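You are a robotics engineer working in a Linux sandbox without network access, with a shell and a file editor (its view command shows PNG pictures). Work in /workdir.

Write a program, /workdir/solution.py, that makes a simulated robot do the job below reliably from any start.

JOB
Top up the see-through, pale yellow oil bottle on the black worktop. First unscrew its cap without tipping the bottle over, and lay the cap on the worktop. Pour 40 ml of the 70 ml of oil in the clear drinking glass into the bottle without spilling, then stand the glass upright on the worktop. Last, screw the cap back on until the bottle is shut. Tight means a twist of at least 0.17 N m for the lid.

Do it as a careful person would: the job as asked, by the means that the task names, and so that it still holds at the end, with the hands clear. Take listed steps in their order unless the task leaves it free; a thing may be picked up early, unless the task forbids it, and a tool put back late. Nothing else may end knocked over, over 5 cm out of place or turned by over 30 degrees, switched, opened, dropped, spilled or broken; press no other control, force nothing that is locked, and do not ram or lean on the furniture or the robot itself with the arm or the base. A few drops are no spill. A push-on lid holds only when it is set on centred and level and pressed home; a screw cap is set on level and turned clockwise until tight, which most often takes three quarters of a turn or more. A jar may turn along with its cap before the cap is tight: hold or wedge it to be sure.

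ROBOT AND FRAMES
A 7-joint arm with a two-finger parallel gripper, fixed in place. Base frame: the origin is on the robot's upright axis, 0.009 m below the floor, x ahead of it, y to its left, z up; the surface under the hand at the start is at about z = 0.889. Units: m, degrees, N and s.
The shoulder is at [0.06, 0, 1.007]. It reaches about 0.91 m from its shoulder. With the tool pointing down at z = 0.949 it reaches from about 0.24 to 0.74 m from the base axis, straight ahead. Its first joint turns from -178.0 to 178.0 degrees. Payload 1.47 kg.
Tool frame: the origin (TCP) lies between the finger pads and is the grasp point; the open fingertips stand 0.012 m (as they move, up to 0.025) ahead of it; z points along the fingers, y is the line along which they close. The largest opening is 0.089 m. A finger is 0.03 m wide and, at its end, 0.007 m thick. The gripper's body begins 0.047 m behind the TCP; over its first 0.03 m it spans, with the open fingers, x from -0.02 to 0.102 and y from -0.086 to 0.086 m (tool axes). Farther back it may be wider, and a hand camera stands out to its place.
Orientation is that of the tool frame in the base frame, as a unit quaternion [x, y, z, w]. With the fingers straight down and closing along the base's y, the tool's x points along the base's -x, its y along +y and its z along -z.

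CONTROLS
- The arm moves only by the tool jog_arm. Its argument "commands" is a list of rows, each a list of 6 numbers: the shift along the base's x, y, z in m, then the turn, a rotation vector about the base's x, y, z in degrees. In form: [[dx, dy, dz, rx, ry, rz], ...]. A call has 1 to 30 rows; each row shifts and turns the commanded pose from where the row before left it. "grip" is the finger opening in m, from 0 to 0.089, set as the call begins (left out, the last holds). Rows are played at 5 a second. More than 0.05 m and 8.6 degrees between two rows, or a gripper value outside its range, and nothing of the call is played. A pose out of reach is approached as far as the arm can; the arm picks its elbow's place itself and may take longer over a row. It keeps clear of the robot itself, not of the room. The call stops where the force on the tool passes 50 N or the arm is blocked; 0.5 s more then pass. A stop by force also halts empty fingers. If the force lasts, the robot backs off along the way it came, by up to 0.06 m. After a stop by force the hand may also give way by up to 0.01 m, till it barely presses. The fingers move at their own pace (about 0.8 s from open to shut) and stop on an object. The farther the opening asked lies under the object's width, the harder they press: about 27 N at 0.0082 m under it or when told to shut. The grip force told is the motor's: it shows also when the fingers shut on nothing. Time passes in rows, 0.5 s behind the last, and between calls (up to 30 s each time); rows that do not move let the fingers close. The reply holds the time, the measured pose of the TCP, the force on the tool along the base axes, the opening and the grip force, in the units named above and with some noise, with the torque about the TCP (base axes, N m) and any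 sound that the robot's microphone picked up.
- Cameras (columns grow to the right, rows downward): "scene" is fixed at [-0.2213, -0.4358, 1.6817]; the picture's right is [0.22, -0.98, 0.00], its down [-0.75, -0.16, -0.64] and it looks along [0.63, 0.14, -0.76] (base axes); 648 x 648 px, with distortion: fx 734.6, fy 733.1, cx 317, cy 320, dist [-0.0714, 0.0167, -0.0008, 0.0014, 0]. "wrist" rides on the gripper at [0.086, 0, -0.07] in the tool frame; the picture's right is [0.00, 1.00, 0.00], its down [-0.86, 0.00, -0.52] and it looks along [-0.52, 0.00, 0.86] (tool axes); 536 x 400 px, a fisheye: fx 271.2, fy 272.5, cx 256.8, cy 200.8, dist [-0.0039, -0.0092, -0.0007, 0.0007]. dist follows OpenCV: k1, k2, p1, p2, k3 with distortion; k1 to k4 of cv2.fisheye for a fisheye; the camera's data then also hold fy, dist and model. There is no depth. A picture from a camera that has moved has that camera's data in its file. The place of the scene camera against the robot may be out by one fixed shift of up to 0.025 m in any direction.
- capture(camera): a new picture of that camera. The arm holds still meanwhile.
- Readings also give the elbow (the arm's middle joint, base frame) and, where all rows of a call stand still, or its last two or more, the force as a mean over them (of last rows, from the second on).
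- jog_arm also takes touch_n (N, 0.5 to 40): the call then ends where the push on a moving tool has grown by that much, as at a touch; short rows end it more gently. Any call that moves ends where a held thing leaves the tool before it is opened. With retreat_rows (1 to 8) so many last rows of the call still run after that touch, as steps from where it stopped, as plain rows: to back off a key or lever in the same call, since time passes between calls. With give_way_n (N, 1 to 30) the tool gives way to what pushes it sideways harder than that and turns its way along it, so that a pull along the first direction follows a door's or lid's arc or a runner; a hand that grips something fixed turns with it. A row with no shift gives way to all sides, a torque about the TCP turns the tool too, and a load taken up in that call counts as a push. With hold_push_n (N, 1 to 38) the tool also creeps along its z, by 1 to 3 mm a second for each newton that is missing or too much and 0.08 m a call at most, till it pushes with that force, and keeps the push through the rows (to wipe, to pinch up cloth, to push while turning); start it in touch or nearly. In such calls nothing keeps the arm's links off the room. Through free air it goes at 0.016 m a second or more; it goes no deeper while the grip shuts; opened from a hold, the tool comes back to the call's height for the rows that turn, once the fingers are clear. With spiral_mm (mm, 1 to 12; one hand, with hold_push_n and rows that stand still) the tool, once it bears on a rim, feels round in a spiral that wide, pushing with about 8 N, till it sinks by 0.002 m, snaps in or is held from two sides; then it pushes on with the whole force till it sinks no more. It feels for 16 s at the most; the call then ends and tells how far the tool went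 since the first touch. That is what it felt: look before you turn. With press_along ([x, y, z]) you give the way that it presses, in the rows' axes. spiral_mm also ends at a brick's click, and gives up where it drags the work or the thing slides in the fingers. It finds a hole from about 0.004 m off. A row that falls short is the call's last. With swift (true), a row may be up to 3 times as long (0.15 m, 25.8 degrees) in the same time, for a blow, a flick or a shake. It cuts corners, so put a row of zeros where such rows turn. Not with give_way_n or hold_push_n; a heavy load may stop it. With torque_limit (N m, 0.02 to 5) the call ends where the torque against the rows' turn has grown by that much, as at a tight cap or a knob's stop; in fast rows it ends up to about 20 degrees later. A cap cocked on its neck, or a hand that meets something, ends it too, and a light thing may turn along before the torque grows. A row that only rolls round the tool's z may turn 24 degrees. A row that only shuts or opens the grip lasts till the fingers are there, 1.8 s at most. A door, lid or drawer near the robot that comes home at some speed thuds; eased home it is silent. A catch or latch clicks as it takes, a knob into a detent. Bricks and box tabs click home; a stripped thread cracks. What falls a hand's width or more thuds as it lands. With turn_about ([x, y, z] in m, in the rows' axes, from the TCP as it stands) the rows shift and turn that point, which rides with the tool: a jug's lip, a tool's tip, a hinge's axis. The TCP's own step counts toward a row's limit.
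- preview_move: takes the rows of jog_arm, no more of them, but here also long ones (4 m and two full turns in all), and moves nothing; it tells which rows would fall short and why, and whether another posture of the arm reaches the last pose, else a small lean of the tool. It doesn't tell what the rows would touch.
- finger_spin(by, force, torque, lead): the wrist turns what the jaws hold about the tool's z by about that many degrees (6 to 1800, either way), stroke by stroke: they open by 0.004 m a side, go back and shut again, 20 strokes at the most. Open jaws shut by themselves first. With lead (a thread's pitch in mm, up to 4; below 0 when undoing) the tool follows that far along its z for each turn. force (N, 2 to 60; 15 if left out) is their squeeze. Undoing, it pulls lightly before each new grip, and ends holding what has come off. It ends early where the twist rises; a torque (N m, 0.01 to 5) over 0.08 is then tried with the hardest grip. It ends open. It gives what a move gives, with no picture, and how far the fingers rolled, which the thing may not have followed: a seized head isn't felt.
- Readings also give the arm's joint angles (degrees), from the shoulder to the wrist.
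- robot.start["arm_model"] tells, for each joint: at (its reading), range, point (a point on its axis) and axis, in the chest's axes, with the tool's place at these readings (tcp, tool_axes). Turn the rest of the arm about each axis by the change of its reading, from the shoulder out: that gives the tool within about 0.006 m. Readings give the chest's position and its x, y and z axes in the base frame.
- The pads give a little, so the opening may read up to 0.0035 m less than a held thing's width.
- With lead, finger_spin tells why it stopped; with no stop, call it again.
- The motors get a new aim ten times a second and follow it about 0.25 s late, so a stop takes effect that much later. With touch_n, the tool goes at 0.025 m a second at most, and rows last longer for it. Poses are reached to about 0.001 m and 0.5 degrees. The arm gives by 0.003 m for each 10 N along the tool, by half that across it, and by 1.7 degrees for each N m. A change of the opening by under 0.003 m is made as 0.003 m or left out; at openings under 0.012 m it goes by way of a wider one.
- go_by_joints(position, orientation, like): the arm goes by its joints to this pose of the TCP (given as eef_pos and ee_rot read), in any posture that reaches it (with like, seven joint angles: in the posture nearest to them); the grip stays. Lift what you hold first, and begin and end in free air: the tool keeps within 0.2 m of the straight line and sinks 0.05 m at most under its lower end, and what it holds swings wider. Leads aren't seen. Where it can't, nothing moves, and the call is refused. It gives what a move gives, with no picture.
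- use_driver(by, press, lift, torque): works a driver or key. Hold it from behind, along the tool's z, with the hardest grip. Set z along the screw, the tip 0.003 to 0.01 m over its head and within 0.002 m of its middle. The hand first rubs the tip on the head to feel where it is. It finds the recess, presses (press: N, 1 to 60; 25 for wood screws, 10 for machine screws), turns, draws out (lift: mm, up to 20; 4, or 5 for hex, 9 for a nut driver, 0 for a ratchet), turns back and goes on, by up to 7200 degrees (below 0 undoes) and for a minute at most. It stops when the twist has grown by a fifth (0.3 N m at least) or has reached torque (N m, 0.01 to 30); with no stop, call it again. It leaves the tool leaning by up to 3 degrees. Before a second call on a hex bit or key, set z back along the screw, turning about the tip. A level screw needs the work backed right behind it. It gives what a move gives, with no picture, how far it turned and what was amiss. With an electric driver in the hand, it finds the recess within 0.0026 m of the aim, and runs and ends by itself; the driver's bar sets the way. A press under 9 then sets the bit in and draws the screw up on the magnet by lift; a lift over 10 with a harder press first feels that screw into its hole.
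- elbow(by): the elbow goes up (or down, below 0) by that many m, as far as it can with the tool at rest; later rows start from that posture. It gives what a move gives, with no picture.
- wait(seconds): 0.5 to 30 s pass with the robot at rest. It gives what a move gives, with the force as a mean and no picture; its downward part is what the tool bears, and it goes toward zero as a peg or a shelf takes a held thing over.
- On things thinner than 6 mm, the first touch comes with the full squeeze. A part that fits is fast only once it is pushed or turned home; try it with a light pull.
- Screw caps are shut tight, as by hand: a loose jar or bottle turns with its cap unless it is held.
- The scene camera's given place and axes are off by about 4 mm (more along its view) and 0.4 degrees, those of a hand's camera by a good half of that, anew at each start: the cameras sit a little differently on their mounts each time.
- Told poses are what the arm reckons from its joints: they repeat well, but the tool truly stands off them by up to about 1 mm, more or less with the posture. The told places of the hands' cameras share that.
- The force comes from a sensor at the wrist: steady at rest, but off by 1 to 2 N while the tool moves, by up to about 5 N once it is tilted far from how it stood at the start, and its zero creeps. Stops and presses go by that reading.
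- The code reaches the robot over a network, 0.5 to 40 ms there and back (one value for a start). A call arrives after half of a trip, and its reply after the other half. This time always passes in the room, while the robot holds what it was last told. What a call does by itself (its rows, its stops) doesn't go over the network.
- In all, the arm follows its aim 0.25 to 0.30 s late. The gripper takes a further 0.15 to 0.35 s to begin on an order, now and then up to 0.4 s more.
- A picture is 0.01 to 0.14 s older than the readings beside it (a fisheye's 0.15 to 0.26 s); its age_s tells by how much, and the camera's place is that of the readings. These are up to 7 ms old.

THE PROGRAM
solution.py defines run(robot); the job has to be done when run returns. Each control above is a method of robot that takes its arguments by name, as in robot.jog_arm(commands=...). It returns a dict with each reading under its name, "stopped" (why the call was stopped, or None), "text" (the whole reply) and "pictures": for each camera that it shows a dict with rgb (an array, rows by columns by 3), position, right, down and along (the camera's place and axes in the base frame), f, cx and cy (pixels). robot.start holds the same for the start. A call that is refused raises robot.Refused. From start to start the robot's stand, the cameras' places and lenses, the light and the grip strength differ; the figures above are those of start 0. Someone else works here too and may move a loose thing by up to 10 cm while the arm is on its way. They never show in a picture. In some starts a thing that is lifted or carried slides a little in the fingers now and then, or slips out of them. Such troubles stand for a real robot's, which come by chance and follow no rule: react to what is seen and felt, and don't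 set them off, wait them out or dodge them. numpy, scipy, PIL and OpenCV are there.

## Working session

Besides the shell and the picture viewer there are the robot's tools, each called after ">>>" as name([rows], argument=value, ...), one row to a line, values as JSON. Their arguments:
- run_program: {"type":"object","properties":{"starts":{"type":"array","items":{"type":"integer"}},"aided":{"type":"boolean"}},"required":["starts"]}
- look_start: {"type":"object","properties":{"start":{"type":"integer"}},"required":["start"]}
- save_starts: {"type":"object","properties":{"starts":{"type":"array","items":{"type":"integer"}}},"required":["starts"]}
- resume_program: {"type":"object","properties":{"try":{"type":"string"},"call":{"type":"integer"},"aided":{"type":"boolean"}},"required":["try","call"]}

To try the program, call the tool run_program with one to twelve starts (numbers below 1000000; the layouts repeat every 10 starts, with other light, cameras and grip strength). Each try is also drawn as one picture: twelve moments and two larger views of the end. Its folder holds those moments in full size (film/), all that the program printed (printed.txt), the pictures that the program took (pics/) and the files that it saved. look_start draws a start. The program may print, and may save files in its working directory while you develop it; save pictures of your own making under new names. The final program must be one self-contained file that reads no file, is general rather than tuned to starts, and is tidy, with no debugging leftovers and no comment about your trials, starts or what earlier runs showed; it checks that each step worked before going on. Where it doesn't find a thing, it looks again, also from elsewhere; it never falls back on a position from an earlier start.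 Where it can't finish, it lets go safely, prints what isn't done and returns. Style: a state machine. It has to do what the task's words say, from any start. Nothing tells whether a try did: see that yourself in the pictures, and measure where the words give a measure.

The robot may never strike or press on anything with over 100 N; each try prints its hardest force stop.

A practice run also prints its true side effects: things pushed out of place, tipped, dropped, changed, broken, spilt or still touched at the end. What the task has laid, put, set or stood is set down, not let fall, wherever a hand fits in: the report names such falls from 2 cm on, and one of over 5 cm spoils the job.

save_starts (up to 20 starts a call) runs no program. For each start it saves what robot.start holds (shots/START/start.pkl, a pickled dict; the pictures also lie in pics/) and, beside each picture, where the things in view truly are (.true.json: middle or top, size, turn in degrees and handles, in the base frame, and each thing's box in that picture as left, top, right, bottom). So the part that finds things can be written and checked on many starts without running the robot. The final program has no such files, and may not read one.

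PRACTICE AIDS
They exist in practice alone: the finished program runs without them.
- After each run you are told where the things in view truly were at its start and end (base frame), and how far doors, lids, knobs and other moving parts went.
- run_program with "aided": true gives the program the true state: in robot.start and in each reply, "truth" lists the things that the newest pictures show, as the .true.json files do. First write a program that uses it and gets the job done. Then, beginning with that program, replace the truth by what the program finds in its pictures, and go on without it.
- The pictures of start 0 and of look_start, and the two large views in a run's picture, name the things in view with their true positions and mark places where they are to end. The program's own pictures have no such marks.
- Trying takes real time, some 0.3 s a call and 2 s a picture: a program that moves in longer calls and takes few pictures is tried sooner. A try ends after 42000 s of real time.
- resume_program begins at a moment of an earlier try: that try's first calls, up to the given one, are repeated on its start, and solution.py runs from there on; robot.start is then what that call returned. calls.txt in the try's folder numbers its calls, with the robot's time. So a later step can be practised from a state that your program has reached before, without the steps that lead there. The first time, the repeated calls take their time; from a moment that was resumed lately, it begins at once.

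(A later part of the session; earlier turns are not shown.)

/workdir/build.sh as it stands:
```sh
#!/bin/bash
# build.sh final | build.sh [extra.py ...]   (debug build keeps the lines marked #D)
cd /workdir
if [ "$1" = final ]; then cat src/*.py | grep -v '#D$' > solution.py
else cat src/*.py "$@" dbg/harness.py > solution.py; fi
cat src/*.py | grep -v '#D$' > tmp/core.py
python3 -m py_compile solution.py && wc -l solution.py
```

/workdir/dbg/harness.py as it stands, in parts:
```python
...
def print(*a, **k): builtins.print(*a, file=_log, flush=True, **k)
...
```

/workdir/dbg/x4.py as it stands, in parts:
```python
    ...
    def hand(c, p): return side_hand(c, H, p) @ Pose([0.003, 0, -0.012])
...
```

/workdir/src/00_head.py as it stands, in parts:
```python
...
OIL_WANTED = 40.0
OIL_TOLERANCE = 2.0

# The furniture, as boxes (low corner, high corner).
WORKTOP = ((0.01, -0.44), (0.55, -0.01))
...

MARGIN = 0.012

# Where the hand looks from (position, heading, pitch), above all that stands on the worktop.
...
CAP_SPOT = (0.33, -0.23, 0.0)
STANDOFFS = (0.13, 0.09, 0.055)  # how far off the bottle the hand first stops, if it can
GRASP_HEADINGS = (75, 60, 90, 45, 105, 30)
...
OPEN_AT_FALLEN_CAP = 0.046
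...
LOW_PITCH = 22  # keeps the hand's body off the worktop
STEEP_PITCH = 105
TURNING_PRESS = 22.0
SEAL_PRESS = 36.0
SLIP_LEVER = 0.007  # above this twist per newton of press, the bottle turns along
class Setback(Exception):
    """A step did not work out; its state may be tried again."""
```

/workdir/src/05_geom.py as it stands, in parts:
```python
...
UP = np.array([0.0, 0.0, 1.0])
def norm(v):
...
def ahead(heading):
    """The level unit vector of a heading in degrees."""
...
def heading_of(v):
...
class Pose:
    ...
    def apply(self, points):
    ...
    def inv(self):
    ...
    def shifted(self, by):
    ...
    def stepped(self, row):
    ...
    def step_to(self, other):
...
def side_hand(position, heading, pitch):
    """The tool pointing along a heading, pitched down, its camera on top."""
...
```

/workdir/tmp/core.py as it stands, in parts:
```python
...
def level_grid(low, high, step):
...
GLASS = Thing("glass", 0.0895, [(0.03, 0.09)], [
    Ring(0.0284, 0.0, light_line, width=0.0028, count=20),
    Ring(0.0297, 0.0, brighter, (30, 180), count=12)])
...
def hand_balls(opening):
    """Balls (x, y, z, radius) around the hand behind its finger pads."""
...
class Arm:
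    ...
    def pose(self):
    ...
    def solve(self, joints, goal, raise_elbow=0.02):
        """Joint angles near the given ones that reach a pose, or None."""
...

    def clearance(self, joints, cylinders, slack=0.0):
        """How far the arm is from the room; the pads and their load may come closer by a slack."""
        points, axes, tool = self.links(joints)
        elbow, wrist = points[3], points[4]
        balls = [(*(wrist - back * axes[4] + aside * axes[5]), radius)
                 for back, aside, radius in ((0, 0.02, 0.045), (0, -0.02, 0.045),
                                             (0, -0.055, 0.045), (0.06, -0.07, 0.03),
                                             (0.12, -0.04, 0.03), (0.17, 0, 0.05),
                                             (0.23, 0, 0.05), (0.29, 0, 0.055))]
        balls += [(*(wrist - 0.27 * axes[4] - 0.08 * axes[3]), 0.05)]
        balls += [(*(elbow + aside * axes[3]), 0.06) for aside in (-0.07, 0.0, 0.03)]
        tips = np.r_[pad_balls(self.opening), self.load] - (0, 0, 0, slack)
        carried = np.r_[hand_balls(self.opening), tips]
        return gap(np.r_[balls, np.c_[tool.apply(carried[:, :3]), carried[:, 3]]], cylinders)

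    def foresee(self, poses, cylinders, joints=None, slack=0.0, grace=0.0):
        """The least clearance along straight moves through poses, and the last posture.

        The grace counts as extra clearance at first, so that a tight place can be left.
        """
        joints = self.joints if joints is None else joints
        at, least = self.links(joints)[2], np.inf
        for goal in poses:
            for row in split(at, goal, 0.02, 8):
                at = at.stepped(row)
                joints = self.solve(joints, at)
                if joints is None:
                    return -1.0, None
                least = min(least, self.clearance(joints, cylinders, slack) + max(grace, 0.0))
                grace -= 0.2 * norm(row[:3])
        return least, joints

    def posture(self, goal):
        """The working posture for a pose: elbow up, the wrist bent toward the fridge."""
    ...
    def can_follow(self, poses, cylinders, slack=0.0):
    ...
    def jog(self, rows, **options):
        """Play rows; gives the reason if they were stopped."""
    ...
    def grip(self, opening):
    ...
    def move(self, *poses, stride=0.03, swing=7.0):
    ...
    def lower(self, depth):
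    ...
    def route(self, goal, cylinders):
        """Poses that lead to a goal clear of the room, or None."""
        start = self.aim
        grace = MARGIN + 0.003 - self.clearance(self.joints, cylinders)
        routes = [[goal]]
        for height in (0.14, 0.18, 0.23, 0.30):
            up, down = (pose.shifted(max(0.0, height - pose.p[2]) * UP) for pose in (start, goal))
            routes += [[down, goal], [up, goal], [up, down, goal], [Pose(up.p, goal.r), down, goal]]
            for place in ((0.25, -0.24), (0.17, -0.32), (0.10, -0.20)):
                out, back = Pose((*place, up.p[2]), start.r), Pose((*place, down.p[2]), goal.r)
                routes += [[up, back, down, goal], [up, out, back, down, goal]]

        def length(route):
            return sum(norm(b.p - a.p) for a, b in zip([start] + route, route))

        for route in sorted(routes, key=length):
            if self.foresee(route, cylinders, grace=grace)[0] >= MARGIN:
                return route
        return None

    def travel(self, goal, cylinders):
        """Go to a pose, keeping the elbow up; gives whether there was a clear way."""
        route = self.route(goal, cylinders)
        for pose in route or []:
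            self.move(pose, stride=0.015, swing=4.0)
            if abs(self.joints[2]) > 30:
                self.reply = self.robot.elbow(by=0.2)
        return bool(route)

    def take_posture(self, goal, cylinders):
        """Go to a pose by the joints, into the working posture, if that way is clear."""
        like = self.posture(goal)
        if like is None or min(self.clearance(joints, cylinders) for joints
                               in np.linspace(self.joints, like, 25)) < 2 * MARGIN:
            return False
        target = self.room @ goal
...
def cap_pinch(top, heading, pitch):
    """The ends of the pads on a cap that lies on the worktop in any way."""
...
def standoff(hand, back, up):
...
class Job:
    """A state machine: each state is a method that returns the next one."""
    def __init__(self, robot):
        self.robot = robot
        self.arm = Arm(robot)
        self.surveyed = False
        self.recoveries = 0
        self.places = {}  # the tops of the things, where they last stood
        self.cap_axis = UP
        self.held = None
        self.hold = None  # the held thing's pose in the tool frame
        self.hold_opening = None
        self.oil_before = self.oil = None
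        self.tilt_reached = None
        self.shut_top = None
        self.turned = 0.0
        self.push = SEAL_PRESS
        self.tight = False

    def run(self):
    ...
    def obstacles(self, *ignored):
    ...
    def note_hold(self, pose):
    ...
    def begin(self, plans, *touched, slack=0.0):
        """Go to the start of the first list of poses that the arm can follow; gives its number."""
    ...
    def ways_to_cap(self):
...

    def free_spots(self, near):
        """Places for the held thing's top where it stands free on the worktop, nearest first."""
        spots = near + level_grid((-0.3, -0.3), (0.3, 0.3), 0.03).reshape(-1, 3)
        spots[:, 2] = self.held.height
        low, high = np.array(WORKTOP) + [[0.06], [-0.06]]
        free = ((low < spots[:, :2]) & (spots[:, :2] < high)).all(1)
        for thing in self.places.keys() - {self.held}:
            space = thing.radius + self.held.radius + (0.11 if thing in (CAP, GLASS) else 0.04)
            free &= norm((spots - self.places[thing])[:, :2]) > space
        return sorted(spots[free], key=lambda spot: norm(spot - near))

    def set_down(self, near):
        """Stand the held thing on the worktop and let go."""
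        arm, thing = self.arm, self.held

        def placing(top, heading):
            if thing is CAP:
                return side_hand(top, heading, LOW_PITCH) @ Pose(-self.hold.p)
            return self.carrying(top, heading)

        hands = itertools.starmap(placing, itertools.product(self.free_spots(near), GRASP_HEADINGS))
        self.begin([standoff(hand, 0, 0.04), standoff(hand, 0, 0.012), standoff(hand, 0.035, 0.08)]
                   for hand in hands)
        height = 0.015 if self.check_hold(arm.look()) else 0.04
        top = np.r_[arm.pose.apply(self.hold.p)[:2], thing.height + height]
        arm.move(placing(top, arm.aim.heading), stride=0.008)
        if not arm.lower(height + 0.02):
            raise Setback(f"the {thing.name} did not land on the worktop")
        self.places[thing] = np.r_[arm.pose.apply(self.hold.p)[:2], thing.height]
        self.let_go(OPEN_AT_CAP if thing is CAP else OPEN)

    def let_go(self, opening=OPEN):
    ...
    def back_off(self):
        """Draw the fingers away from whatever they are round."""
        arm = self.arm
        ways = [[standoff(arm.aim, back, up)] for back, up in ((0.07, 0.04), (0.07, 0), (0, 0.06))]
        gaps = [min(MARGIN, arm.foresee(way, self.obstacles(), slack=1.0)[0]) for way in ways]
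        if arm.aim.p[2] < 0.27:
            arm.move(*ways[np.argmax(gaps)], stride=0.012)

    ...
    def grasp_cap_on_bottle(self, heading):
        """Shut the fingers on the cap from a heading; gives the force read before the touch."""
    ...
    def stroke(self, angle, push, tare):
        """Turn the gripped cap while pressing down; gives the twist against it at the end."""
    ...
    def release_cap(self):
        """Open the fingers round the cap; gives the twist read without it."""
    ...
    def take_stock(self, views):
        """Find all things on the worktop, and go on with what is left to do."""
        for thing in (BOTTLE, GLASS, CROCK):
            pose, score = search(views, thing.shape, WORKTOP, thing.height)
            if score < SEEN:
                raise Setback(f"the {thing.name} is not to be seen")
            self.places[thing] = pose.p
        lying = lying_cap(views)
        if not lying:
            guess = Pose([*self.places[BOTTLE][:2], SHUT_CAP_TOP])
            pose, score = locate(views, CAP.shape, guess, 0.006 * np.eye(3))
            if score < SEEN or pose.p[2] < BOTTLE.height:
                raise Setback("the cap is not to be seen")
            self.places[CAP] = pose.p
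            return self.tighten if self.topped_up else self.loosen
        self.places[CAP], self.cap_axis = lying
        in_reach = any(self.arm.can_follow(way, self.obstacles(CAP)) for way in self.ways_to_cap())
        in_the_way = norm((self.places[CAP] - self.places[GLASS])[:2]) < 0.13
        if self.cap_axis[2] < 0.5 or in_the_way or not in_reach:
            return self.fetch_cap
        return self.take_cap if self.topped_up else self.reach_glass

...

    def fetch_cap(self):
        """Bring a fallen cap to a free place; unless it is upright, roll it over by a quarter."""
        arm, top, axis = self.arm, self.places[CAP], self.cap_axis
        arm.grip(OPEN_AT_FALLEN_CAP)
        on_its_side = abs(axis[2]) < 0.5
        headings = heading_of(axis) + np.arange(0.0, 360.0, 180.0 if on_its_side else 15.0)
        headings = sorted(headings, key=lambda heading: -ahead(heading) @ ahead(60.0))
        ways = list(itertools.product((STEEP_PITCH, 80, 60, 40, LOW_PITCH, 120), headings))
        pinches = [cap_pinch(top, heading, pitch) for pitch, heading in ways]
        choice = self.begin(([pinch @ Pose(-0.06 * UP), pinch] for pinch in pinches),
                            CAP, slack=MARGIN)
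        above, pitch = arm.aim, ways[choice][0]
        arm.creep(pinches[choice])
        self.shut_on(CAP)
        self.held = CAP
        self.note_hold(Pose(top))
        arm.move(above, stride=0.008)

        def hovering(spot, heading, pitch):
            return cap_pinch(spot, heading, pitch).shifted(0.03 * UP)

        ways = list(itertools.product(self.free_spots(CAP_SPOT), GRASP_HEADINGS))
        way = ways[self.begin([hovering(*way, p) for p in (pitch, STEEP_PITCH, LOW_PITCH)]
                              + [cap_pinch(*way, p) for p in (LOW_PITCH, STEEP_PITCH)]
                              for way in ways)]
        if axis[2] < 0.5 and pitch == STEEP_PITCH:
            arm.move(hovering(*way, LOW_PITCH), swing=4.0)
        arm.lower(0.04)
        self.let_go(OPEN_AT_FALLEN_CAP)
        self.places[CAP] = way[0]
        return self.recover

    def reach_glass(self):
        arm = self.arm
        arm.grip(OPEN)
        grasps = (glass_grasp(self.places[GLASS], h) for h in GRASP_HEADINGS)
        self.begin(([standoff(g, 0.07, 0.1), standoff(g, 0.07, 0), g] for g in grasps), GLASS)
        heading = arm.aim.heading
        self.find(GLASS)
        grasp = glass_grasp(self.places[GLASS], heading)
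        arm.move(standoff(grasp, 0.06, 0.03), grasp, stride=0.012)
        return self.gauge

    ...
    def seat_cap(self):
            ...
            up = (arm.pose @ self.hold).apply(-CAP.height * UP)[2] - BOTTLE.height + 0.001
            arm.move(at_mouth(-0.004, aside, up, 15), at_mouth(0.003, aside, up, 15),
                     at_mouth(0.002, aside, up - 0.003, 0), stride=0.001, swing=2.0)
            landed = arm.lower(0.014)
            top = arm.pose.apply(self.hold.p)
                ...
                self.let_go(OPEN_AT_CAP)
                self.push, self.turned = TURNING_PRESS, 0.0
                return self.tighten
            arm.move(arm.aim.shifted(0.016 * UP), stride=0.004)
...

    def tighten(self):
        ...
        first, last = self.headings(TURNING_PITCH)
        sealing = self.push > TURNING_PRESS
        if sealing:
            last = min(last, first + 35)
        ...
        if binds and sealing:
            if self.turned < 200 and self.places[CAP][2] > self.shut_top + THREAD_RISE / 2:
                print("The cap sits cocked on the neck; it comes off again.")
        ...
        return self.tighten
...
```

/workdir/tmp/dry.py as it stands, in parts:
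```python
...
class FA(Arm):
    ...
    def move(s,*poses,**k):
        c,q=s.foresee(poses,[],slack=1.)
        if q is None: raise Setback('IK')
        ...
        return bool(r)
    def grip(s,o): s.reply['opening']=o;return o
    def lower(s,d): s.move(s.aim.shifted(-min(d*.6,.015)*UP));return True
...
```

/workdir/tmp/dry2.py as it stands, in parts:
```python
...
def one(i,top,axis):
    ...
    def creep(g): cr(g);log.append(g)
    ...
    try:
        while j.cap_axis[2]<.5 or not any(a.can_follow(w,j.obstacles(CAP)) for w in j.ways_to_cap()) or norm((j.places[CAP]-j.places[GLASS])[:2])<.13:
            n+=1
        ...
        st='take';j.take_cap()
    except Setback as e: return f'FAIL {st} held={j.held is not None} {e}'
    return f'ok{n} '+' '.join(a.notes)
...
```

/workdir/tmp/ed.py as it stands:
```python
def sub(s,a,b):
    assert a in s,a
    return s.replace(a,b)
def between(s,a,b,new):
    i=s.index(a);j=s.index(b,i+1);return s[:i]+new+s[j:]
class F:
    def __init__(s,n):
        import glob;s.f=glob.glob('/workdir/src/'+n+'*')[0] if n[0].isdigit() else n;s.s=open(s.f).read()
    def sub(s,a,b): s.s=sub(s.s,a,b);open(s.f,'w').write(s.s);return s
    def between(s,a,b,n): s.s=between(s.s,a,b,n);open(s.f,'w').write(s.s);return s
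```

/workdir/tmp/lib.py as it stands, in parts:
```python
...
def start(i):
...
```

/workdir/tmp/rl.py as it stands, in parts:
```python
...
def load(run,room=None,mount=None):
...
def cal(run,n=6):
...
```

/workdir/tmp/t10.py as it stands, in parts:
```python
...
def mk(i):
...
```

```bash
cd /workdir/tmp && cat > e_fetch2.py <<'E'
from ed import *
j=F('50')
j.between("    def fetch_cap(self):","    def reach_glass(self):",'''    def fetch_cap(self):
        """Bring a fallen cap to a free place; unless it is upright, roll it over by a quarter."""
        arm, top, axis = self.arm, self.places[CAP], self.cap_axis

        def askew(heading):
            return abs(ahead(heading + 90) @ axis) > 0.1

        def hovering(spot, heading, pitch):
            return cap_pinch(spot, heading, pitch).shifted(0.03 * UP)

        arm.grip(OPEN_AT_FALLEN_CAP)
        ways = sorted(itertools.product(heading_of(axis) + np.arange(0, 360, 15), PINCH_PITCHES),
                      key=lambda way: (askew(way[0]), PINCH_PITCHES.index(way[1]),
                                       -ahead(way[0]) @ ahead(60.0)))
        pinches = [cap_pinch(top, *way) for way in ways]
        choice = self.begin(([pinch @ Pose(-0.06 * UP), pinch] for pinch in pinches),
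                            CAP, slack=MARGIN)
        above, (heading, pitch) = arm.aim, ways[choice]
        arm.creep(pinches[choice])
        if arm.grip(0.0) < 0.7 * CAP.height:
            raise Setback("the fingers missed the cap")
        self.held = CAP
        self.note_hold(Pose(top * (1, 1, 0.5)))
        arm.move(above, stride=0.008)
        ways = list(itertools.product(self.free_spots(CAP_SPOT), GRASP_HEADINGS))
        plans = ([hovering(*way, pitch), cap_pinch(*way, STEEP_PITCH), cap_pinch(*way, LOW_PITCH)]
                 for way in ways)
        way = ways[self.begin(plans, slack=MARGIN)]
        if axis[2] < 0.5 and pitch == STEEP_PITCH and not askew(heading):
            arm.move(hovering(*way, LOW_PITCH), swing=4.0)
        arm.lower(0.04)
        self.let_go(OPEN_AT_FALLEN_CAP)
        self.places[CAP] = way[0]
        return self.recover

''')
F('00').sub("STEEP_PITCH = 105\n","STEEP_PITCH = 105\nPINCH_PITCHES = (STEEP_PITCH, 80, 60, 40, LOW_PITCH, 120, 140)\n")
E
python3 e_fetch2.py && cd .. && ./build.sh && cd tmp && time timeout 550 python3 dry2.py 0 60
```

```text
1524 solution.py
1 [ 0.256 -0.144] up FAIL fetch1 held=False the fingers missed the cap 1
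2 [ 0.405 -0.25 ] down FAIL fetch1 held=False the fingers missed the cap 16
3 [ 0.314 -0.413] side12 FAIL fetch1 held=False the fingers missed the cap 0
4 [ 0.185 -0.253] up FAIL fetch1 held=False the fingers missed the cap 0
5 [ 0.377 -0.058] side10 FAIL fetch1 held=False there is no clear way for the arm 1
6 [ 0.447 -0.247] down FAIL fetch1 held=False the fingers missed the cap 2
7 [ 0.319 -0.254] down FAIL fetch1 held=False the fingers missed the cap 11
8 [ 0.264 -0.158] side140 FAIL fetch1 held=False the fingers missed the cap 0
9 [ 0.276 -0.147] side-171 FAIL fetch1 held=False there is no clear way for the arm 1
0 [ 0.346 -0.245] side-24 FAIL fetch1 held=False the fingers missed the cap 1
1 [ 0.459 -0.306] side116 FAIL fetch1 held=False the fingers missed the cap 2
2 [ 0.445 -0.102] side-40 FAIL fetch1 held=False the fingers missed the cap 1
3 [ 0.456 -0.019] down FAIL fetch1 held=False there is no clear way for the arm 1
6 [ 0.383 -0.124] side19 FAIL fetch1 held=False there is no clear way for the arm 1
7 [ 0.266 -0.297] up FAIL fetch1 held=False the fingers missed the cap 6
8 [ 0.26  -0.147] side72 FAIL fetch1 held=False the fingers missed the cap 1
9 [ 0.442 -0.117] side38 FAIL fetch1 held=False the fingers missed the cap 1
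0 [ 0.297 -0.16 ] down FAIL fetch1 held=False the fingers missed the cap 1
1 [ 0.492 -0.312] down FAIL fetch1 held=False the fingers missed the cap 5
2 [ 0.404 -0.175] down FAIL fetch1 held=False the fingers missed the cap 3
3 [ 0.247 -0.218] down FAIL fetch1 held=False the fingers missed the cap 1
4 [ 0.193 -0.127] up FAIL fetch1 held=False there is no clear way for the arm 1
5 [ 0.235 -0.019] up FAIL fetch1 held=False there is no clear way for the arm 1
6 [ 0.467 -0.223] side54 FAIL fetch1 held=False the fingers missed the cap 0
7 [ 0.413 -0.164] side-64 FAIL fetch1 held=False the fingers missed the cap 3
8 [ 0.208 -0.318] side-28 FAIL fetch1 held=False the fingers missed the cap 0
9 [ 0.294 -0.287] side159 FAIL fetch1 held=False the fingers missed the cap 1
0 [ 0.182 -0.251] side-139 FAIL fetch1 held=False the fingers missed the cap 0
1 [ 0.349 -0.238] side6 FAIL fetch1 held=False the fingers missed the cap 1
2 [ 0.302 -0.161] side24 FAIL fetch1 held=False the fingers missed the cap 1
3 [ 0.452 -0.107] side124 FAIL fetch1 held=False there is no clear way for the arm 1
4 [ 0.426 -0.101] up FAIL fetch1 held=False the fingers missed the cap 1
5 [ 0.167 -0.194] down FAIL fetch1 held=False the fingers missed the cap 0
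6 [ 0.168 -0.154] side-69 FAIL fetch1 held=False the fingers missed the cap 0
7 [ 0.206 -0.153] down FAIL fetch1 held=False the fingers missed the cap 0
8 [ 0.442 -0.181] side133 FAIL fetch1 held=False the fingers missed the cap 20
9 [ 0.425 -0.417] side-55 FAIL fetch1 held=False the fingers missed the cap 2
0 [ 0.354 -0.156] up FAIL fetch1 held=False there is no clear way for the arm 1
1 [ 0.342 -0.216] side-61 FAIL fetch1 held=False the fingers missed the cap 7
4 [ 0.309 -0.329] down FAIL fetch1 held=False the fingers missed the cap 14
5 [ 0.191 -0.42 ] up FAIL fetch1 held=False the fingers missed the cap 0
6 [ 0.28  -0.233] side-49 FAIL fetch1 held=False the fingers missed the cap 2
7 [ 0.305 -0.171] up FAIL take held=False there is no clear way for the arm 0
8 [ 0.475 -0.088] up FAIL fetch1 held=False the fingers missed the cap 4
9 [ 0.402 -0.143] up FAIL fetch1 held=False the fingers missed the cap 2
0 [ 0.295 -0.327] down FAIL fetch1 held=False the fingers missed the cap 7
1 [ 0.286 -0.2  ] side-103 FAIL fetch1 held=False the fingers missed the cap 0
2 [ 0.371 -0.2  ] side-158 FAIL fetch1 held=False the fingers missed the cap 4
3 [ 0.262 -0.041] side-171 FAIL fetch1 held=False there is no clear way for the arm 1
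4 [ 0.263 -0.374] down FAIL fetch1 held=False the fingers missed the cap 4
5 [ 0.305 -0.208] side-8 FAIL fetch1 held=False the fingers missed the cap 3
6 [ 0.182 -0.239] side-118 FAIL fetch1 held=False the fingers missed the cap 0
7 [ 0.244 -0.241] up FAIL fetch1 held=False the fingers missed the cap 4
8 [ 0.389 -0.1  ] down FAIL fetch1 held=False there is no clear way for the arm 1
9 [ 0.262 -0.164] down FAIL fetch1 held=False the fingers missed the cap 0
Counter({'FAI': 55, 'ok0': 5})
real	2m26.114s
user	2m25.190s
sys	0m0.166s
```

```bash
cd /workdir/tmp && python3 - <<'E'
from ed import *
F('dry.py').sub("def grip(s,o): s.reply['opening']=o;return o","def grip(s,o): s.reply['opening']=o or .033;return o or .033")
F('40').sub("routes = [[goal]]","routes = [[goal], [Pose(goal.p, start.r), goal]]")
F('dry2.py').sub("held={j.held is not None} {e}","{'held' if j.held else ''} {str(e)[:14]}")
E
cd .. && ./build.sh && cd tmp && time timeout 570 python3 dry2.py 0 60
```

```text
1524 solution.py
1 [ 0.256 -0.144] up FAIL fetch1 held there is no cl 4
2 [ 0.405 -0.25 ] down FAIL fetch1 held there is no cl 3
3 [ 0.314 -0.413] side12 LOOP 2
4 [ 0.185 -0.253] up FAIL fetch1 held there is no cl 4
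5 [ 0.377 -0.058] side10 FAIL fetch1  there is no cl 1
6 [ 0.447 -0.247] down FAIL fetch2 held there is no cl 6
7 [ 0.319 -0.254] down FAIL fetch1 held there is no cl 3
8 [ 0.264 -0.158] side140 FAIL fetch3 held there is no cl 5
9 [ 0.276 -0.147] side-171 FAIL fetch1  there is no cl 1
0 [ 0.346 -0.245] side-24 FAIL fetch2 held there is no cl 9
3 [ 0.456 -0.019] down FAIL fetch1  there is no cl 1
6 [ 0.383 -0.124] side19 FAIL fetch1  there is no cl 1
7 [ 0.266 -0.297] up FAIL fetch1 held there is no cl 4
8 [ 0.26  -0.147] side72 FAIL clear  there is no cl 5
0 [ 0.297 -0.16 ] down FAIL fetch1 held there is no cl 4
1 [ 0.492 -0.312] down FAIL fetch2 held there is no cl 9
2 [ 0.404 -0.175] down FAIL fetch1 held there is no cl 4
3 [ 0.247 -0.218] down FAIL fetch1 held there is no cl 3
4 [ 0.193 -0.127] up FAIL fetch1  there is no cl 1
5 [ 0.235 -0.019] up FAIL fetch1  there is no cl 1
6 [ 0.467 -0.223] side54 LOOP 2
7 [ 0.413 -0.164] side-64 FAIL fetch3 held there is no cl 4
9 [ 0.294 -0.287] side159 FAIL fetch2 held there is no cl 4
0 [ 0.182 -0.251] side-139 FAIL fetch1 held there is no cl 13
3 [ 0.452 -0.107] side124 FAIL fetch1  there is no cl 1
5 [ 0.167 -0.194] down FAIL fetch1 held there is no cl 3
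7 [ 0.206 -0.153] down FAIL fetch1 held there is no cl 3
8 [ 0.442 -0.181] side133 FAIL fetch3 held there is no cl 5
9 [ 0.425 -0.417] side-55 FAIL fetch2 held there is no cl 4
0 [ 0.354 -0.156] up FAIL fetch1  there is no cl 1
4 [ 0.309 -0.329] down FAIL fetch1 held there is no cl 3
5 [ 0.191 -0.42 ] up FAIL fetch1 held there is no cl 3
6 [ 0.28  -0.233] side-49 FAIL fetch1 held there is no cl 11
7 [ 0.305 -0.171] up FAIL take  there is no cl 0
8 [ 0.475 -0.088] up FAIL fetch1 held there is no cl 4
0 [ 0.295 -0.327] down FAIL fetch1 held there is no cl 3
2 [ 0.371 -0.2  ] side-158 FAIL fetch3 held there is no cl 13
3 [ 0.262 -0.041] side-171 FAIL fetch1  there is no cl 1
4 [ 0.263 -0.374] down FAIL fetch1 held there is no cl 3
5 [ 0.305 -0.208] side-8 FAIL fetch3 held there is no cl 4
6 [ 0.182 -0.239] side-118 LOOP 2
7 [ 0.244 -0.241] up FAIL fetch1 held there is no cl 4
8 [ 0.389 -0.1  ] down FAIL fetch1  there is no cl 1
9 [ 0.262 -0.164] down FAIL fetch1 held there is no cl 3
Counter({'FAI': 41, 'ok1': 8, 'ok0': 5, 'LOO': 3, 'ok2': 3})
real	2m58.622s
user	2m57.725s
sys	0m0.172s
```

```bash
cd /workdir/tmp && cat > q6.py <<'E'
from t10 import *
for i in (0,1,3):
    j=mk(i);a=j.arm;a.reply['opening']=.033;j.held=CAP
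    sp=j.free_spots(CAP_SPOT);print('start',i,len(sp))
    for h in (45,60,75):
      for p in (22,60,80,105):
        g=cap_pinch(np.array([.33,-.32,.016]),h,p).shifted(.03*UP)
        wrist=(a.room@g).apply([0,0,-.25])-a.model['point'][0]
        q=a.solve(np.array([heading_of(wrist),-10,0,115,70,70,-100.]),g,raise_elbow=.3)
        if i==0 or p==105:print('  ',h,p,q.round() if q is not None else q,q is not None and round(a.clearance(q,j.obstacles(),MARGIN),3))
E
python3 q6.py
```

```text
start 0 49
   45 22 [ -80.   28.    1.  103.   83.   62. -126.] 0.033
   45 60 [-69.  26.   0.  92.  34.  53. -81.] 0.056
   45 80 [-62.  33.  -2.  77.  11.  66. -62.] 0.055
   45 105 [-55.  59.  -3.  29.  -9. 101. -52.] 0.054
   60 22 [ -82.   38.    0.   87.   71.   78. -123.] 0.046
   60 60 [-70.  31.  -1.  82.  33.  65. -93.] 0.056
   60 80 [-62.  35.  -3.  73.  12.  70. -77.] 0.055
   60 105 [-53.  48.  -4.  50. -10.  89. -64.] 0.055
   75 22 [ -83.   51.    0.   64.   63.   94. -120.] 0.045
   75 60 [ -71.   39.   -1.   69.   32.   78. -104.] 0.056
   75 80 [-62.  37.  -3.  68.  12.  75. -92.] 0.055
   75 105 [-52.  41.  -5.  62. -11.  80. -77.] 0.04
start 1 49
   45 105 [ -4.  32.  -1.  79. -11.  80. -44.] 0.045
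   60 105 [ -2.  28.  -2.  85. -13.  75. -57.] 0.047
   75 105 [ -1.  25.  -2.  91. -14.  69. -70.] 0.04
start 3 49
   45 105 None False
   60 105 [-40.  49.  -4.  47. -10.  91. -61.] 0.055
   75 105 [-38.  42.  -5.  60. -11.  82. -74.] 0.04
```

```bash
cd /workdir/tmp && python3 - <<'E'
from ed import *
j=F('50')
j.sub('''        def hovering(spot, heading, pitch):
            return cap_pinch(spot, heading, pitch).shifted(0.03 * UP)''','''        def hovering(spot, heading, pitch, height=0.03):
            return cap_pinch(spot, heading, pitch).shifted(height * UP)''')
j.sub('''        plans = ([hovering(*way, pitch), cap_pinch(*way, STEEP_PITCH), cap_pinch(*way, LOW_PITCH)]
                 for way in ways)
        way = ways[self.begin(plans, slack=MARGIN)]''','''        plans = ([hovering(*way, pitch), hovering(*way, STEEP_PITCH, 0.07),
                  hovering(*way, STEEP_PITCH, 0.0), hovering(*way, LOW_PITCH, 0.005)]
                 for way in ways)
        way = ways[self.begin(plans, slack=MARGIN)]''')
F('00').sub("40, LOW_PITCH, 120","40, 26, 120")
E
cd .. && ./build.sh && cd tmp && time timeout 570 python3 dry2.py 0 60
```

```text
1525 solution.py
1 [ 0.256 -0.144] up FAIL fetch1 held there is no cl 5
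3 [ 0.314 -0.413] side12 FAIL fetch2 held there is no cl 9
5 [ 0.377 -0.058] side10 FAIL fetch1  there is no cl 1
9 [ 0.276 -0.147] side-171 FAIL fetch1  there is no cl 1
2 [ 0.445 -0.102] side-40 FAIL fetch1  there is no cl 1
3 [ 0.456 -0.019] down FAIL fetch1  there is no cl 1
6 [ 0.383 -0.124] side19 FAIL fetch1  there is no cl 1
8 [ 0.26  -0.147] side72 FAIL clear  there is no cl 5
0 [ 0.297 -0.16 ] down FAIL fetch1 held there is no cl 4
3 [ 0.247 -0.218] down FAIL fetch3 held there is no cl 11
4 [ 0.193 -0.127] up FAIL fetch1  there is no cl 1
5 [ 0.235 -0.019] up FAIL fetch1  there is no cl 1
6 [ 0.467 -0.223] side54 FAIL fetch2 held there is no cl 11
0 [ 0.182 -0.251] side-139 FAIL fetch1 held there is no cl 8
3 [ 0.452 -0.107] side124 FAIL fetch1  there is no cl 1
0 [ 0.354 -0.156] up FAIL fetch1  there is no cl 1
6 [ 0.28  -0.233] side-49 FAIL fetch1 held there is no cl 8
7 [ 0.305 -0.171] up FAIL take  there is no cl 0
3 [ 0.262 -0.041] side-171 FAIL fetch1  there is no cl 1
6 [ 0.182 -0.239] side-118 FAIL fetch2 held there is no cl 11
8 [ 0.389 -0.1  ] down FAIL fetch1  there is no cl 1
Counter({'FAI': 21, 'ok1': 13, 'ok2': 11, 'ok0': 5, 'ok3': 5, 'ok4': 5})
real	2m52.026s
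user	2m51.900s
sys	0m0.122s
```

```bash
cd /workdir/tmp && python3 - <<'E'
from ed import *
a=F('40')
a.sub('''                return route
        return None
''','''                return route
        return self.detour(goal, cylinders, grace)

    def detour(self, goal, cylinders, grace):
        """A route found by growing a tree of random waypoints, or None."""
        random = np.random.default_rng(0)
        tree = [([self.aim], self.joints, grace)]
        for _ in range(200):
            route, joints, grace = tree[random.integers(len(tree))]
            aside = random.normal(scale=[0.05] * 3 + [10.0] * 3)
            via = route[-1].stepped(random.uniform(0, 0.7) * route[-1].step_to(goal) + aside)
            least, joints = self.foresee([via], cylinders, joints, grace=grace)
            if least >= MARGIN and via.p[2] > 0.07:
                if self.foresee([goal], cylinders, joints)[0] >= MARGIN:
                    return route[1:] + [via, goal]
                tree.append((route + [via], joints, 0.0))
        return None
''')
a.sub('''                grace -= 0.2''','''                if least < -MARGIN:
                    return least, None
                grace -= 0.2''')
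j=F('50')
j.sub("hovering(*way, STEEP_PITCH, 0.07)","hovering(*way, STEEP_PITCH, 0.05)").sub("pinch @ Pose(-0.06 * UP)","pinch @ Pose(-0.05 * UP)")
j.sub('''        in_reach = any(self.arm.can_follow(way, self.obstacles(CAP)) for way in self.ways_to_cap())
        in_the_way = norm((self.places[CAP] - self.places[GLASS])[:2]) < 0.13
        if self.cap_axis[2] < 0.5 or in_the_way or not in_reach:
''','''        in_reach = any(self.arm.can_follow(way, self.obstacles(CAP)) for way in self.ways_to_cap())
        if self.cap_axis[2] < 0.5 or not in_reach or self.spare_room(CAP, lying[0]) < -0.015:
''')
j.between("    def free_spots(self, near):","    def set_down(",'''    def spare_room(self, thing, spots):
        """How much more room a thing has at these places than the hand needs round it."""
        return np.min([norm((spots - top)[..., :2]) - thing.radius - other.radius
                       - (0.11 if other in (CAP, GLASS) else 0.04)
                       for other, top in self.places.items() if other is not thing], 0)

    def free_spots(self, near):
        """Places for the held thing's top where it stands free on the worktop, nearest first."""
        spots = near + level_grid((-0.3, -0.3), (0.3, 0.3), 0.03).reshape(-1, 3)
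        spots[:, 2] = self.held.height
        low, high = np.array(WORKTOP) + [[0.06], [-0.06]]
        inside = ((low < spots[:, :2]) & (spots[:, :2] < high)).all(1)
        free = spots[inside & (self.spare_room(self.held, spots) > 0)]
        return sorted(free, key=lambda spot: norm(spot - near))

''')
E
cd .. && ./build.sh && cd tmp && time timeout 570 python3 dry2.py 0 60
```

```text
1545 solution.py
1 [ 0.256 -0.144] up FAIL fetch1 held there is no cl 4
3 [ 0.314 -0.413] side12 LOOP 2
5 [ 0.377 -0.058] side10 FAIL fetch1  there is no cl 1
6 [ 0.447 -0.247] down LOOP 6
9 [ 0.276 -0.147] side-171 FAIL fetch1  there is no cl 1
2 [ 0.445 -0.102] side-40 FAIL fetch1  there is no cl 1
3 [ 0.456 -0.019] down FAIL fetch1  there is no cl 1
6 [ 0.383 -0.124] side19 FAIL fetch1  there is no cl 1
0 [ 0.297 -0.16 ] down FAIL fetch1 held there is no cl 3
3 [ 0.247 -0.218] down LOOP 1
4 [ 0.193 -0.127] up FAIL fetch1  there is no cl 1
5 [ 0.235 -0.019] up FAIL fetch1  there is no cl 1
6 [ 0.467 -0.223] side54 LOOP 5
3 [ 0.452 -0.107] side124 FAIL fetch1  there is no cl 1
0 [ 0.354 -0.156] up FAIL fetch1  there is no cl 1
7 [ 0.305 -0.171] up FAIL take  there is no cl 0
8 [ 0.475 -0.088] up ok1 close3 1
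3 [ 0.262 -0.041] side-171 FAIL fetch1  there is no cl 1
8 [ 0.389 -0.1  ] down FAIL fetch1  there is no cl 1
Counter({'FAI': 14, 'ok1': 14, 'ok2': 13, 'ok4': 6, 'ok0': 5, 'LOO': 4, 'ok3': 3, 'ok5': 1})
real	1m3.922s
user	1m3.673s
sys	0m0.156s
```

```bash
cd /workdir/tmp && python3 - <<'E'
from ed import *
j=F('50')
j.between("    def fetch_cap(self):","    def reach_glass(self):",'''    def fetch_cap(self):
        """Bring a fallen cap to a free place; unless it is upright, roll it over by a quarter."""
        arm, top, axis = self.arm, self.places[CAP], self.cap_axis

        def askew(heading):
            return abs(ahead(heading + 90) @ axis) > 0.1

        def awkwardness(way):
            heading, pitch = way
            return askew(heading), PINCH_PITCHES.index(pitch), -ahead(heading) @ ahead(75.0)

        arm.grip(OPEN_AT_FALLEN_CAP)
        headings = heading_of(axis) + np.arange(0, 360, 15)
        ways = sorted(itertools.product(headings, PINCH_PITCHES), key=awkwardness)
        plans = ([cap_pinch(top, *way) @ Pose(-0.05 * UP), cap_pinch(top, *way)] for way in ways)
        heading, pitch = ways[self.begin(plans, CAP, slack=MARGIN)]
        above = arm.aim
        arm.creep(cap_pinch(top, heading, pitch))
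        if arm.grip(0.0) < 0.7 * CAP.height:
            raise Setback("the fingers missed the cap")
        self.held = CAP
        self.note_hold(Pose(top * (1, 1, 0.5)))
        arm.move(above, stride=0.008)
        if axis[2] < 0.5 and pitch == STEEP_PITCH and not askew(heading):
            pitch = LOW_PITCH
        ways = itertools.product(self.free_spots(ROLLING_SPOT), GRASP_HEADINGS + (heading,))
        self.begin(([cap_pinch(*way, pitch).shifted(height * UP) for height in (0.03, 0.005)]
                    for way in ways), slack=MARGIN)
        arm.lower(0.04)
        self.places[CAP] = np.r_[arm.pose.apply(self.hold.p)[:2], CAP.height]
        self.let_go(OPEN_AT_FALLEN_CAP)
        return self.recover

''')
F('00').sub("STANDOFFS =","ROLLING_SPOT = (0.325, -0.34, 0.0)  # where the hand has room to roll a fallen cap over\nSTANDOFFS =")
F('dry2.py').sub("norm((j.places[CAP]-j.places[GLASS])[:2])<.13","j.spare_room(CAP,j.places[CAP])<-.015")
E
cd .. && ./build.sh && cd tmp && time timeout 570 python3 dry2.py 0 120
```

```text
1543 solution.py
5 [ 0.377 -0.058] side10 FAIL fetch1  there is no cl 1
9 [ 0.276 -0.147] side-171 FAIL fetch1  there is no cl 1
2 [ 0.445 -0.102] side-40 FAIL fetch1  there is no cl 1
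3 [ 0.456 -0.019] down FAIL fetch1  there is no cl 1
6 [ 0.383 -0.124] side19 FAIL fetch1  there is no cl 1
8 [ 0.26  -0.147] side72 ok4 close-0 close4 1
4 [ 0.193 -0.127] up FAIL fetch1  there is no cl 1
5 [ 0.235 -0.019] up FAIL fetch1  there is no cl 1
3 [ 0.452 -0.107] side124 FAIL fetch1  there is no cl 1
0 [ 0.354 -0.156] up FAIL fetch1  there is no cl 1
3 [ 0.262 -0.041] side-171 FAIL fetch1  there is no cl 1
8 [ 0.389 -0.1  ] down FAIL fetch1  there is no cl 1
0 [ 0.263 -0.042] up FAIL fetch1  there is no cl 1
3 [ 0.55  -0.188] up FAIL fetch1  there is no cl 1
4 [ 0.245 -0.112] down FAIL fetch1  there is no cl 1
0 [ 0.261 -0.019] up FAIL fetch1  there is no cl 1
3 [ 0.39  -0.095] up FAIL fetch1  there is no cl 1
6 [ 0.263 -0.132] up FAIL fetch1  there is no cl 1
0 [ 0.191 -0.028] up FAIL fetch1  there is no cl 1
4 [ 0.388 -0.107] down FAIL fetch1  there is no cl 1
5 [ 0.28  -0.151] side-104 FAIL fetch1  there is no cl 1
6 [ 0.393 -0.06 ] side-67 FAIL fetch1  there is no cl 1
5 [ 0.282 -0.152] up FAIL fetch1  there is no cl 1
9 [ 0.308 -0.019] down FAIL fetch1  there is no cl 1
3 [ 0.358 -0.153] up FAIL fetch1  there is no cl 1
Counter({'ok2': 39, 'FAI': 24, 'ok1': 23, 'ok0': 16, 'ok4': 9, 'ok3': 8, 'ok5': 1})
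real	1m7.507s
user	1m7.305s
sys	0m0.232s
```

```bash
cd /workdir/tmp && cat > q7.py <<'E'
from t10 import *
for i,p,z in ((9,(.276,-.147),.034),(6,(.263,-.132),.016),(5,(.282,-.152),.016),(0,(.354,-.156),.016),(3,(.358,-.153),.016),(4,(.193,-.127),.016),(4,(.245,-.112),.016),(6,(.383,-.124),.034),(2,(.445,-.102),.034)):
    j=mk(i);a=j.arm;a.reply['opening']=.046;top=np.r_[p,z];o=[]
    for h in range(-180,180,15):
      for pt in PINCH_PITCHES:
        g=cap_pinch(top,h,pt);q=a.posture(g)
        if q is None: continue
        c=a.clearance(q,j.obstacles(CAP),1.);d=a.clearance(q,j.obstacles(CAP),0)
        o.append((round(1000*min(c-.012,d)),h,pt,round(c*1000),round(d*1000)))
    print(i,p,sorted(o)[::-1][:4])
E
python3 q7.py
```

```text
9 (0.276, -0.147) [(-4, 45, 40, 8, 4), (-5, 60, 40, 7, 0), (-6, -90, 120, 15, -6), (-8, 75, 40, 7, -8)]
6 (0.263, -0.132) [(-8, 60, 40, 6, -8), (-12, -90, 140, 0, -12), (-13, -90, 120, 5, -13), (-14, -165, 120, -2, -2)]
5 (0.282, -0.152) [(-3, -90, 120, 19, -3), (-4, 30, 26, 10, -4), (-5, 75, 26, 7, -1), (-5, 60, 40, 7, 4)]
0 (0.354, -0.156) [(7, -75, 120, 25, 7), (0, -90, 120, 23, 0), (-6, 90, 26, 24, -6), (-7, -105, 120, 14, -7)]
3 (0.358, -0.153) [(5, -75, 120, 24, 5), (-2, -90, 120, 20, -2), (-8, 90, 26, 24, -8), (-9, -105, 120, 11, -9)]
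4 (0.193, -0.127) [(-2, -75, 120, 15, -2), (-4, -75, 105, 8, -2), (-7, 105, 26, 12, -7), (-8, 120, 26, 4, 0)]
4 (0.245, -0.112) [(-9, 90, 26, 5, -9), (-10, 75, 40, 6, -10), (-12, 90, 40, 0, -10), (-12, -90, 140, 0, -8)]
6 (0.383, -0.124) [(-15, -90, 120, 0, -15), (-16, -90, 140, -1, -16), (-18, 90, 26, 6, -18), (-19, 75, 26, -5, -19)]
2 (0.445, -0.102) [(14, 90, 26, 26, 19), (7, 90, 40, 19, 19), (2, -90, 120, 14, 14), (-6, 90, 60, 6, 6)]
```

```bash
cd /workdir/tmp && python3 - <<'E'
from ed import *
a=F('40')
a.sub('"""How far the arm is from the room; the pads and their load may come closer by a slack."""','"""How far the arm is from the room, with a slack for the pads and half of it for the hand."""')
a.sub("carried = np.r_[hand_balls(self.opening), tips]","carried = np.r_[hand_balls(self.opening) - (0, 0, 0, slack / 2), tips]")
j=F('50')
j.sub("slack=1.0","slack=SLACK").sub("slack=MARGIN","slack=SLACK")
j.sub('''        ways = sorted(itertools.product(headings, PINCH_PITCHES), key=awkwardness)
        plans = ([cap_pinch(top, *way) @ Pose(-0.05 * UP), cap_pinch(top, *way)] for way in ways)
        heading, pitch = ways[self.begin(plans, CAP, slack=SLACK)]
''','''        ways = sorted(itertools.product(headings, PINCH_PITCHES), key=awkwardness)
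        backs = (0.0, 0.02, 0.05)
        plans = ([standoff(cap_pinch(top, *way), back, 0.045), cap_pinch(top, *way)]
                 for way in ways for back in backs)
        heading, pitch = ways[self.begin(plans, CAP, slack=SLACK) // len(backs)]
''')
F('00').sub("MARGIN = 0.012\n","MARGIN = 0.012  # the arm keeps this far off everything\nSLACK = 0.015  # the pads come closer by this much where they feel their way\n")
F('dry.py').sub("slack=1.","slack=0.").sub("c<.004","c<.003")
a.sub('''        start = self.aim
        grace =''','''        start = self.aim
        if not self.can_follow([goal], cylinders):
            return None
        grace =''')
E
cd .. && ./build.sh && cd tmp && time timeout 570 python3 dry2.py 0 120
```

```text
1548 solution.py
5 [ 0.377 -0.058] side10 FAIL fetch1  there is no cl 3
3 [ 0.456 -0.019] down FAIL fetch1  there is no cl 4
6 [ 0.383 -0.124] side19 FAIL fetch1  there is no cl 3
5 [ 0.235 -0.019] up FAIL fetch1  there is no cl 2
3 [ 0.452 -0.107] side124 FAIL fetch1  there is no cl 3
3 [ 0.262 -0.041] side-171 FAIL fetch1  there is no cl 3
8 [ 0.389 -0.1  ] down FAIL fetch1  there is no cl 3
0 [ 0.263 -0.042] up FAIL fetch1  there is no cl 3
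3 [ 0.55  -0.188] up FAIL fetch1  there is no cl 4
4 [ 0.245 -0.112] down FAIL fetch1  there is no cl 2
0 [ 0.261 -0.019] up FAIL fetch1  there is no cl 3
3 [ 0.39  -0.095] up FAIL fetch1  there is no cl 3
6 [ 0.263 -0.132] up FAIL fetch1  there is no cl 3
0 [ 0.191 -0.028] up FAIL fetch1  there is no cl 2
4 [ 0.388 -0.107] down FAIL fetch1  there is no cl 3
6 [ 0.393 -0.06 ] side-67 FAIL fetch1  there is no cl 3
9 [ 0.308 -0.019] down FAIL fetch1  there is no cl 3
Counter({'ok2': 40, 'ok1': 28, 'FAI': 17, 'ok0': 16, 'ok3': 12, 'ok4': 7})
real	1m59.845s
user	1m59.789s
sys	0m0.188s
```

```bash
cd /workdir/tmp; cat > q8.py <<'E'
from rl import *
for s in (105,101,106,102,100):
    a=pickle.load(open(f'../runs/023_start{s}/cal.pkl','rb'));room=Pose(*a[:2]);rec=pickle.load(open(f'../runs/023_start{s}/rec.pkl','rb'));S=pickle.load(open(f'../runs/023_start{s}/states.pkl','rb'))
    ns=[n for n in S if S[n][1] in('tighten','withdraw')];print(s)
    for n0,n1 in list(zip(ns,ns[1:]))[3:]:
        c=room.apply(S[n1][2]['places'][('Thing','cap')]);T=lambda r:r['moment'][2]+np.cross(np.array(r['eef_pos'])-c,r['ft_force'])[2]
        z=(T(rec[n1])+T(rec[n1-1]))/2
        print('  ',' '.join(f"{'T' if r['call']=='jog_arm' and abs(r['args']['commands'][0][5])>1 else r['call'][0]}{T(r)-z:.2f}/{r['ft_force'][2]-rec[n1]['ft_force'][2]:.0f}" for r in rec[n0:n1] if r.get('ft_force',[0,0,0])[2]>15))
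E
python3 q8.py
```

```text
105
   j-0.38/15 j-0.33/19 j-0.37/22 j-0.35/22 j-0.35/22 T-0.07/21 j-0.03/20 j-0.04/22 T-0.00/18 w-0.01/18 w-0.00/18
   j-0.07/23 j-0.10/29 j-0.08/31 j-0.07/34 j-0.05/34 T0.19/30 j0.18/32 j0.21/34 T0.19/29 w0.10/30 w0.12/29
   j-0.07/23 j-0.05/30 j-0.07/32 j-0.06/34 T0.22/31 j0.22/32 j0.21/33 j0.15/35 j0.19/34 T0.27/31 w0.22/31 w0.19/31
   j-0.19/22 j-0.16/30 j-0.12/32 j-0.12/34 j-0.17/35 T0.34/31 j0.26/33 j0.21/35 j0.19/35 j0.19/35 j0.15/35 T0.25/32 w0.22/32 w0.19/32
   j-0.12/23 j-0.15/29 j-0.13/32 j-0.12/34 j-0.13/34 T0.42/31 j0.35/33 j0.33/33 j0.38/34 j0.35/34 j0.29/34 T0.34/31 w0.30/31 w0.29/31
101
   j0.00/17 j-0.01/22 j0.06/21 j0.03/23 T0.07/18 j0.06/21 j0.07/21 j0.06/22 T0.04/19 w0.04/18 w0.03/19
   j-0.03/23 j-0.00/30 j0.01/32 j0.02/34 T0.18/28 j0.14/32 j0.14/33 j0.14/33 j0.10/34 T0.22/32 w0.18/32 w0.13/32
   j0.02/23 j0.03/28 j-0.00/33 j0.04/32 j0.04/34 T0.39/29 j0.34/31 j0.28/34 j0.25/34 T0.33/31 w0.31/31 w0.25/31
106
   j-0.02/18 j-0.04/20 j-0.03/20 j-0.06/22 T0.00/24 j-0.02/22 T0.07/20 w0.07/19 w0.06/19
   j-0.02/21 j-0.05/29 j-0.04/32 j-0.04/33 T0.18/32 j0.15/34 j0.11/34 T0.30/30 w0.24/29 w0.18/29
   j0.01/21 j-0.00/29 j-0.01/31 j-0.01/32 j-0.01/34 T0.28/31 j0.29/32 j0.24/32 j0.17/34 j0.19/33 T0.31/27 w0.27/27 w0.22/27
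102
   j-0.03/18 j0.00/21 j0.01/21 j-0.08/22 T-0.02/20 j-0.03/21 j-0.01/22 T-0.01/19 w0.00/19 w0.00/19
   j-0.07/21 j-0.03/29 j-0.05/31 j-0.06/34 T0.19/30 j0.14/32 j0.13/33 T0.26/31 w0.24/31 w0.21/31
   j-0.06/21 j-0.04/30 j-0.04/31 j-0.01/34 j-0.02/34 T0.28/31 j0.30/32 j0.24/33 j0.22/33 T0.35/31 w0.30/31 w0.28/31
100
   j0.03/19 j0.01/20 j-0.04/22 j-0.01/22 T-0.07/22 j-0.07/22 j-0.06/21 T0.01/19 w-0.01/19 w0.00/19
   j-0.06/22 j-0.02/29 j-0.01/31 j-0.01/33 j-0.07/34 T0.14/32 j0.14/32 j0.15/33 T0.43/31 w0.39/31 w0.38/31
```

```bash
cd /workdir/tmp && python3 - <<'E'
from ed import *
j=F('50')
j.between("        sealing = self.push > TURNING_PRESS\n","            if self.turned < 200",'''        sealing, firm = self.push > TURNING_PRESS, self.twist > TIGHT_TWIST
        if sealing:
            last = min(last, first + (20 if firm else 35))
        tare = self.grasp_cap_on_bottle(last)
        self.twist = self.stroke(first - last, self.push, tare) - self.release_cap()
        self.turned += last - first
        print('   twist', self.twist, 'push', self.push, 'turned', self.turned, 'rise', self.places[CAP][2] - self.shut_top)  #D
        binds = self.twist > (TIGHT_TWIST if firm else SLIP_LEVER * self.push)
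        if binds and sealing:
''')
j.sub("self.push, self.turned = TURNING_PRESS, 0.0\n","self.push, self.turned, self.twist = TURNING_PRESS, 0.0, 0.0\n")
j.sub("        self.push = SEAL_PRESS\n","        self.push = SEAL_PRESS\n        self.twist = 0.0\n")
F('00').sub("OIL_TOLERANCE = 2.0\n","OIL_TOLERANCE = 2.0\nTIGHT_TWIST = 0.17\n")
E
cd ..; cat > dbg/x5.py <<'E'

DEBUG_SETBACKS = 12
DROPS = [((.31, -.24, .22), 15), ((.33, -.27, .06), 100), ((.31, -.25, .15), 60), ((.30, -.19, .22), 30), ((.33, -.26, .12), 80), ((.31, -.25, .2), 45)]
def drop(self):
    arm = self.arm
    if not DROPS: return self.withdraw
    p, pitch = DROPS.pop(0); self.recoveries = 0
    self.begin([side_hand(p, h, pitch)] for h in GRASP_HEADINGS)
    arm.jog([[.008, 0, 0, 0, 0, 0]] * 4, grip=.05); arm.grip(0.0)
    raise Setback('dropped')
Job.lay_cap = Job.seat_cap = drop
Job.reach_glass = lambda self: self.take_cap
_lying = lying_cap
def lying_cap(views):
    r = _lying(views); t = [t for x in SPY.rec[-16:] if x['call'] == 'capture' for t in x.get('truth', []) if t['name'] == 'lid']
    a = pickle.load(open('cal.pkl', 'rb'))
    print('   LYING', r, 'TRUE', t and (Pose(*a[:2]).inv().apply(t[-1]['centre']), t[-1]['tilt'], t[-1]['yaw'])); return r
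E
./build.sh tmp/resume_state.py dbg/x5.py
```

```text
1569 solution.py
```

>>> resume_program(try="023_start102", call=208, aided=true)

```text
start 102: the program ran to its end; ended at 1326 s after 504 calls; force stops 0; side effects: oil cruet/cap was dropped, not set down; picture: runs/025_start102/film.png
truly, at the start (base frame, m): olive oil bottle middle [0.287, 0.586, 0.985], turned 46.0 degrees; table glass middle [0.339, 0.315, 0.921], turned 46.0 degrees; end worktop top [0.381, 0.362, 0.876], turned -44.0 degrees; calendar magnet middle [-0.114, 0.467, 1.178], turned -44.0 degrees; wooden lid middle [0.148, 0.469, 0.965], turned 46.0 degrees; lid middle [0.287, 0.586, 1.089], turned 46.0 degrees; salt crock middle [0.148, 0.469, 0.913], turned 46.0 degrees
truly, at the end (base frame, m): olive oil bottle middle [0.284, 0.588, 0.985], turned 53.0 degrees; table glass middle [0.339, 0.315, 0.921], turned 46.0 degrees; end worktop top [0.381, 0.362, 0.876], turned -44.0 degrees; lid middle [0.389, 0.501, 0.884], turned -20.0 degrees; wooden lid middle [0.148, 0.469, 0.965], turned 46.0 degrees; salt crock middle [0.148, 0.469, 0.913], turned 46.0 degrees; kitchen top drawer middle [0.322, 0.43, 0.765], slid to 0.0 (shut 0.0, open 0.405)
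truly, parts that move: kitchen top drawer slides from 0 (shut) to 405 (open) mm: 0 at the start, 0 to 0 on the way, 0 at the end; kitchen upper drawer slides from 0 (shut) to 405 (open) mm: 0 at the start, 0 to 0 on the way, 0 at the end; kitchen lower drawer slides from 0 (shut) to 405 (open) mm: 0 at the start, 0 to 0 on the way, 0 at the end
```

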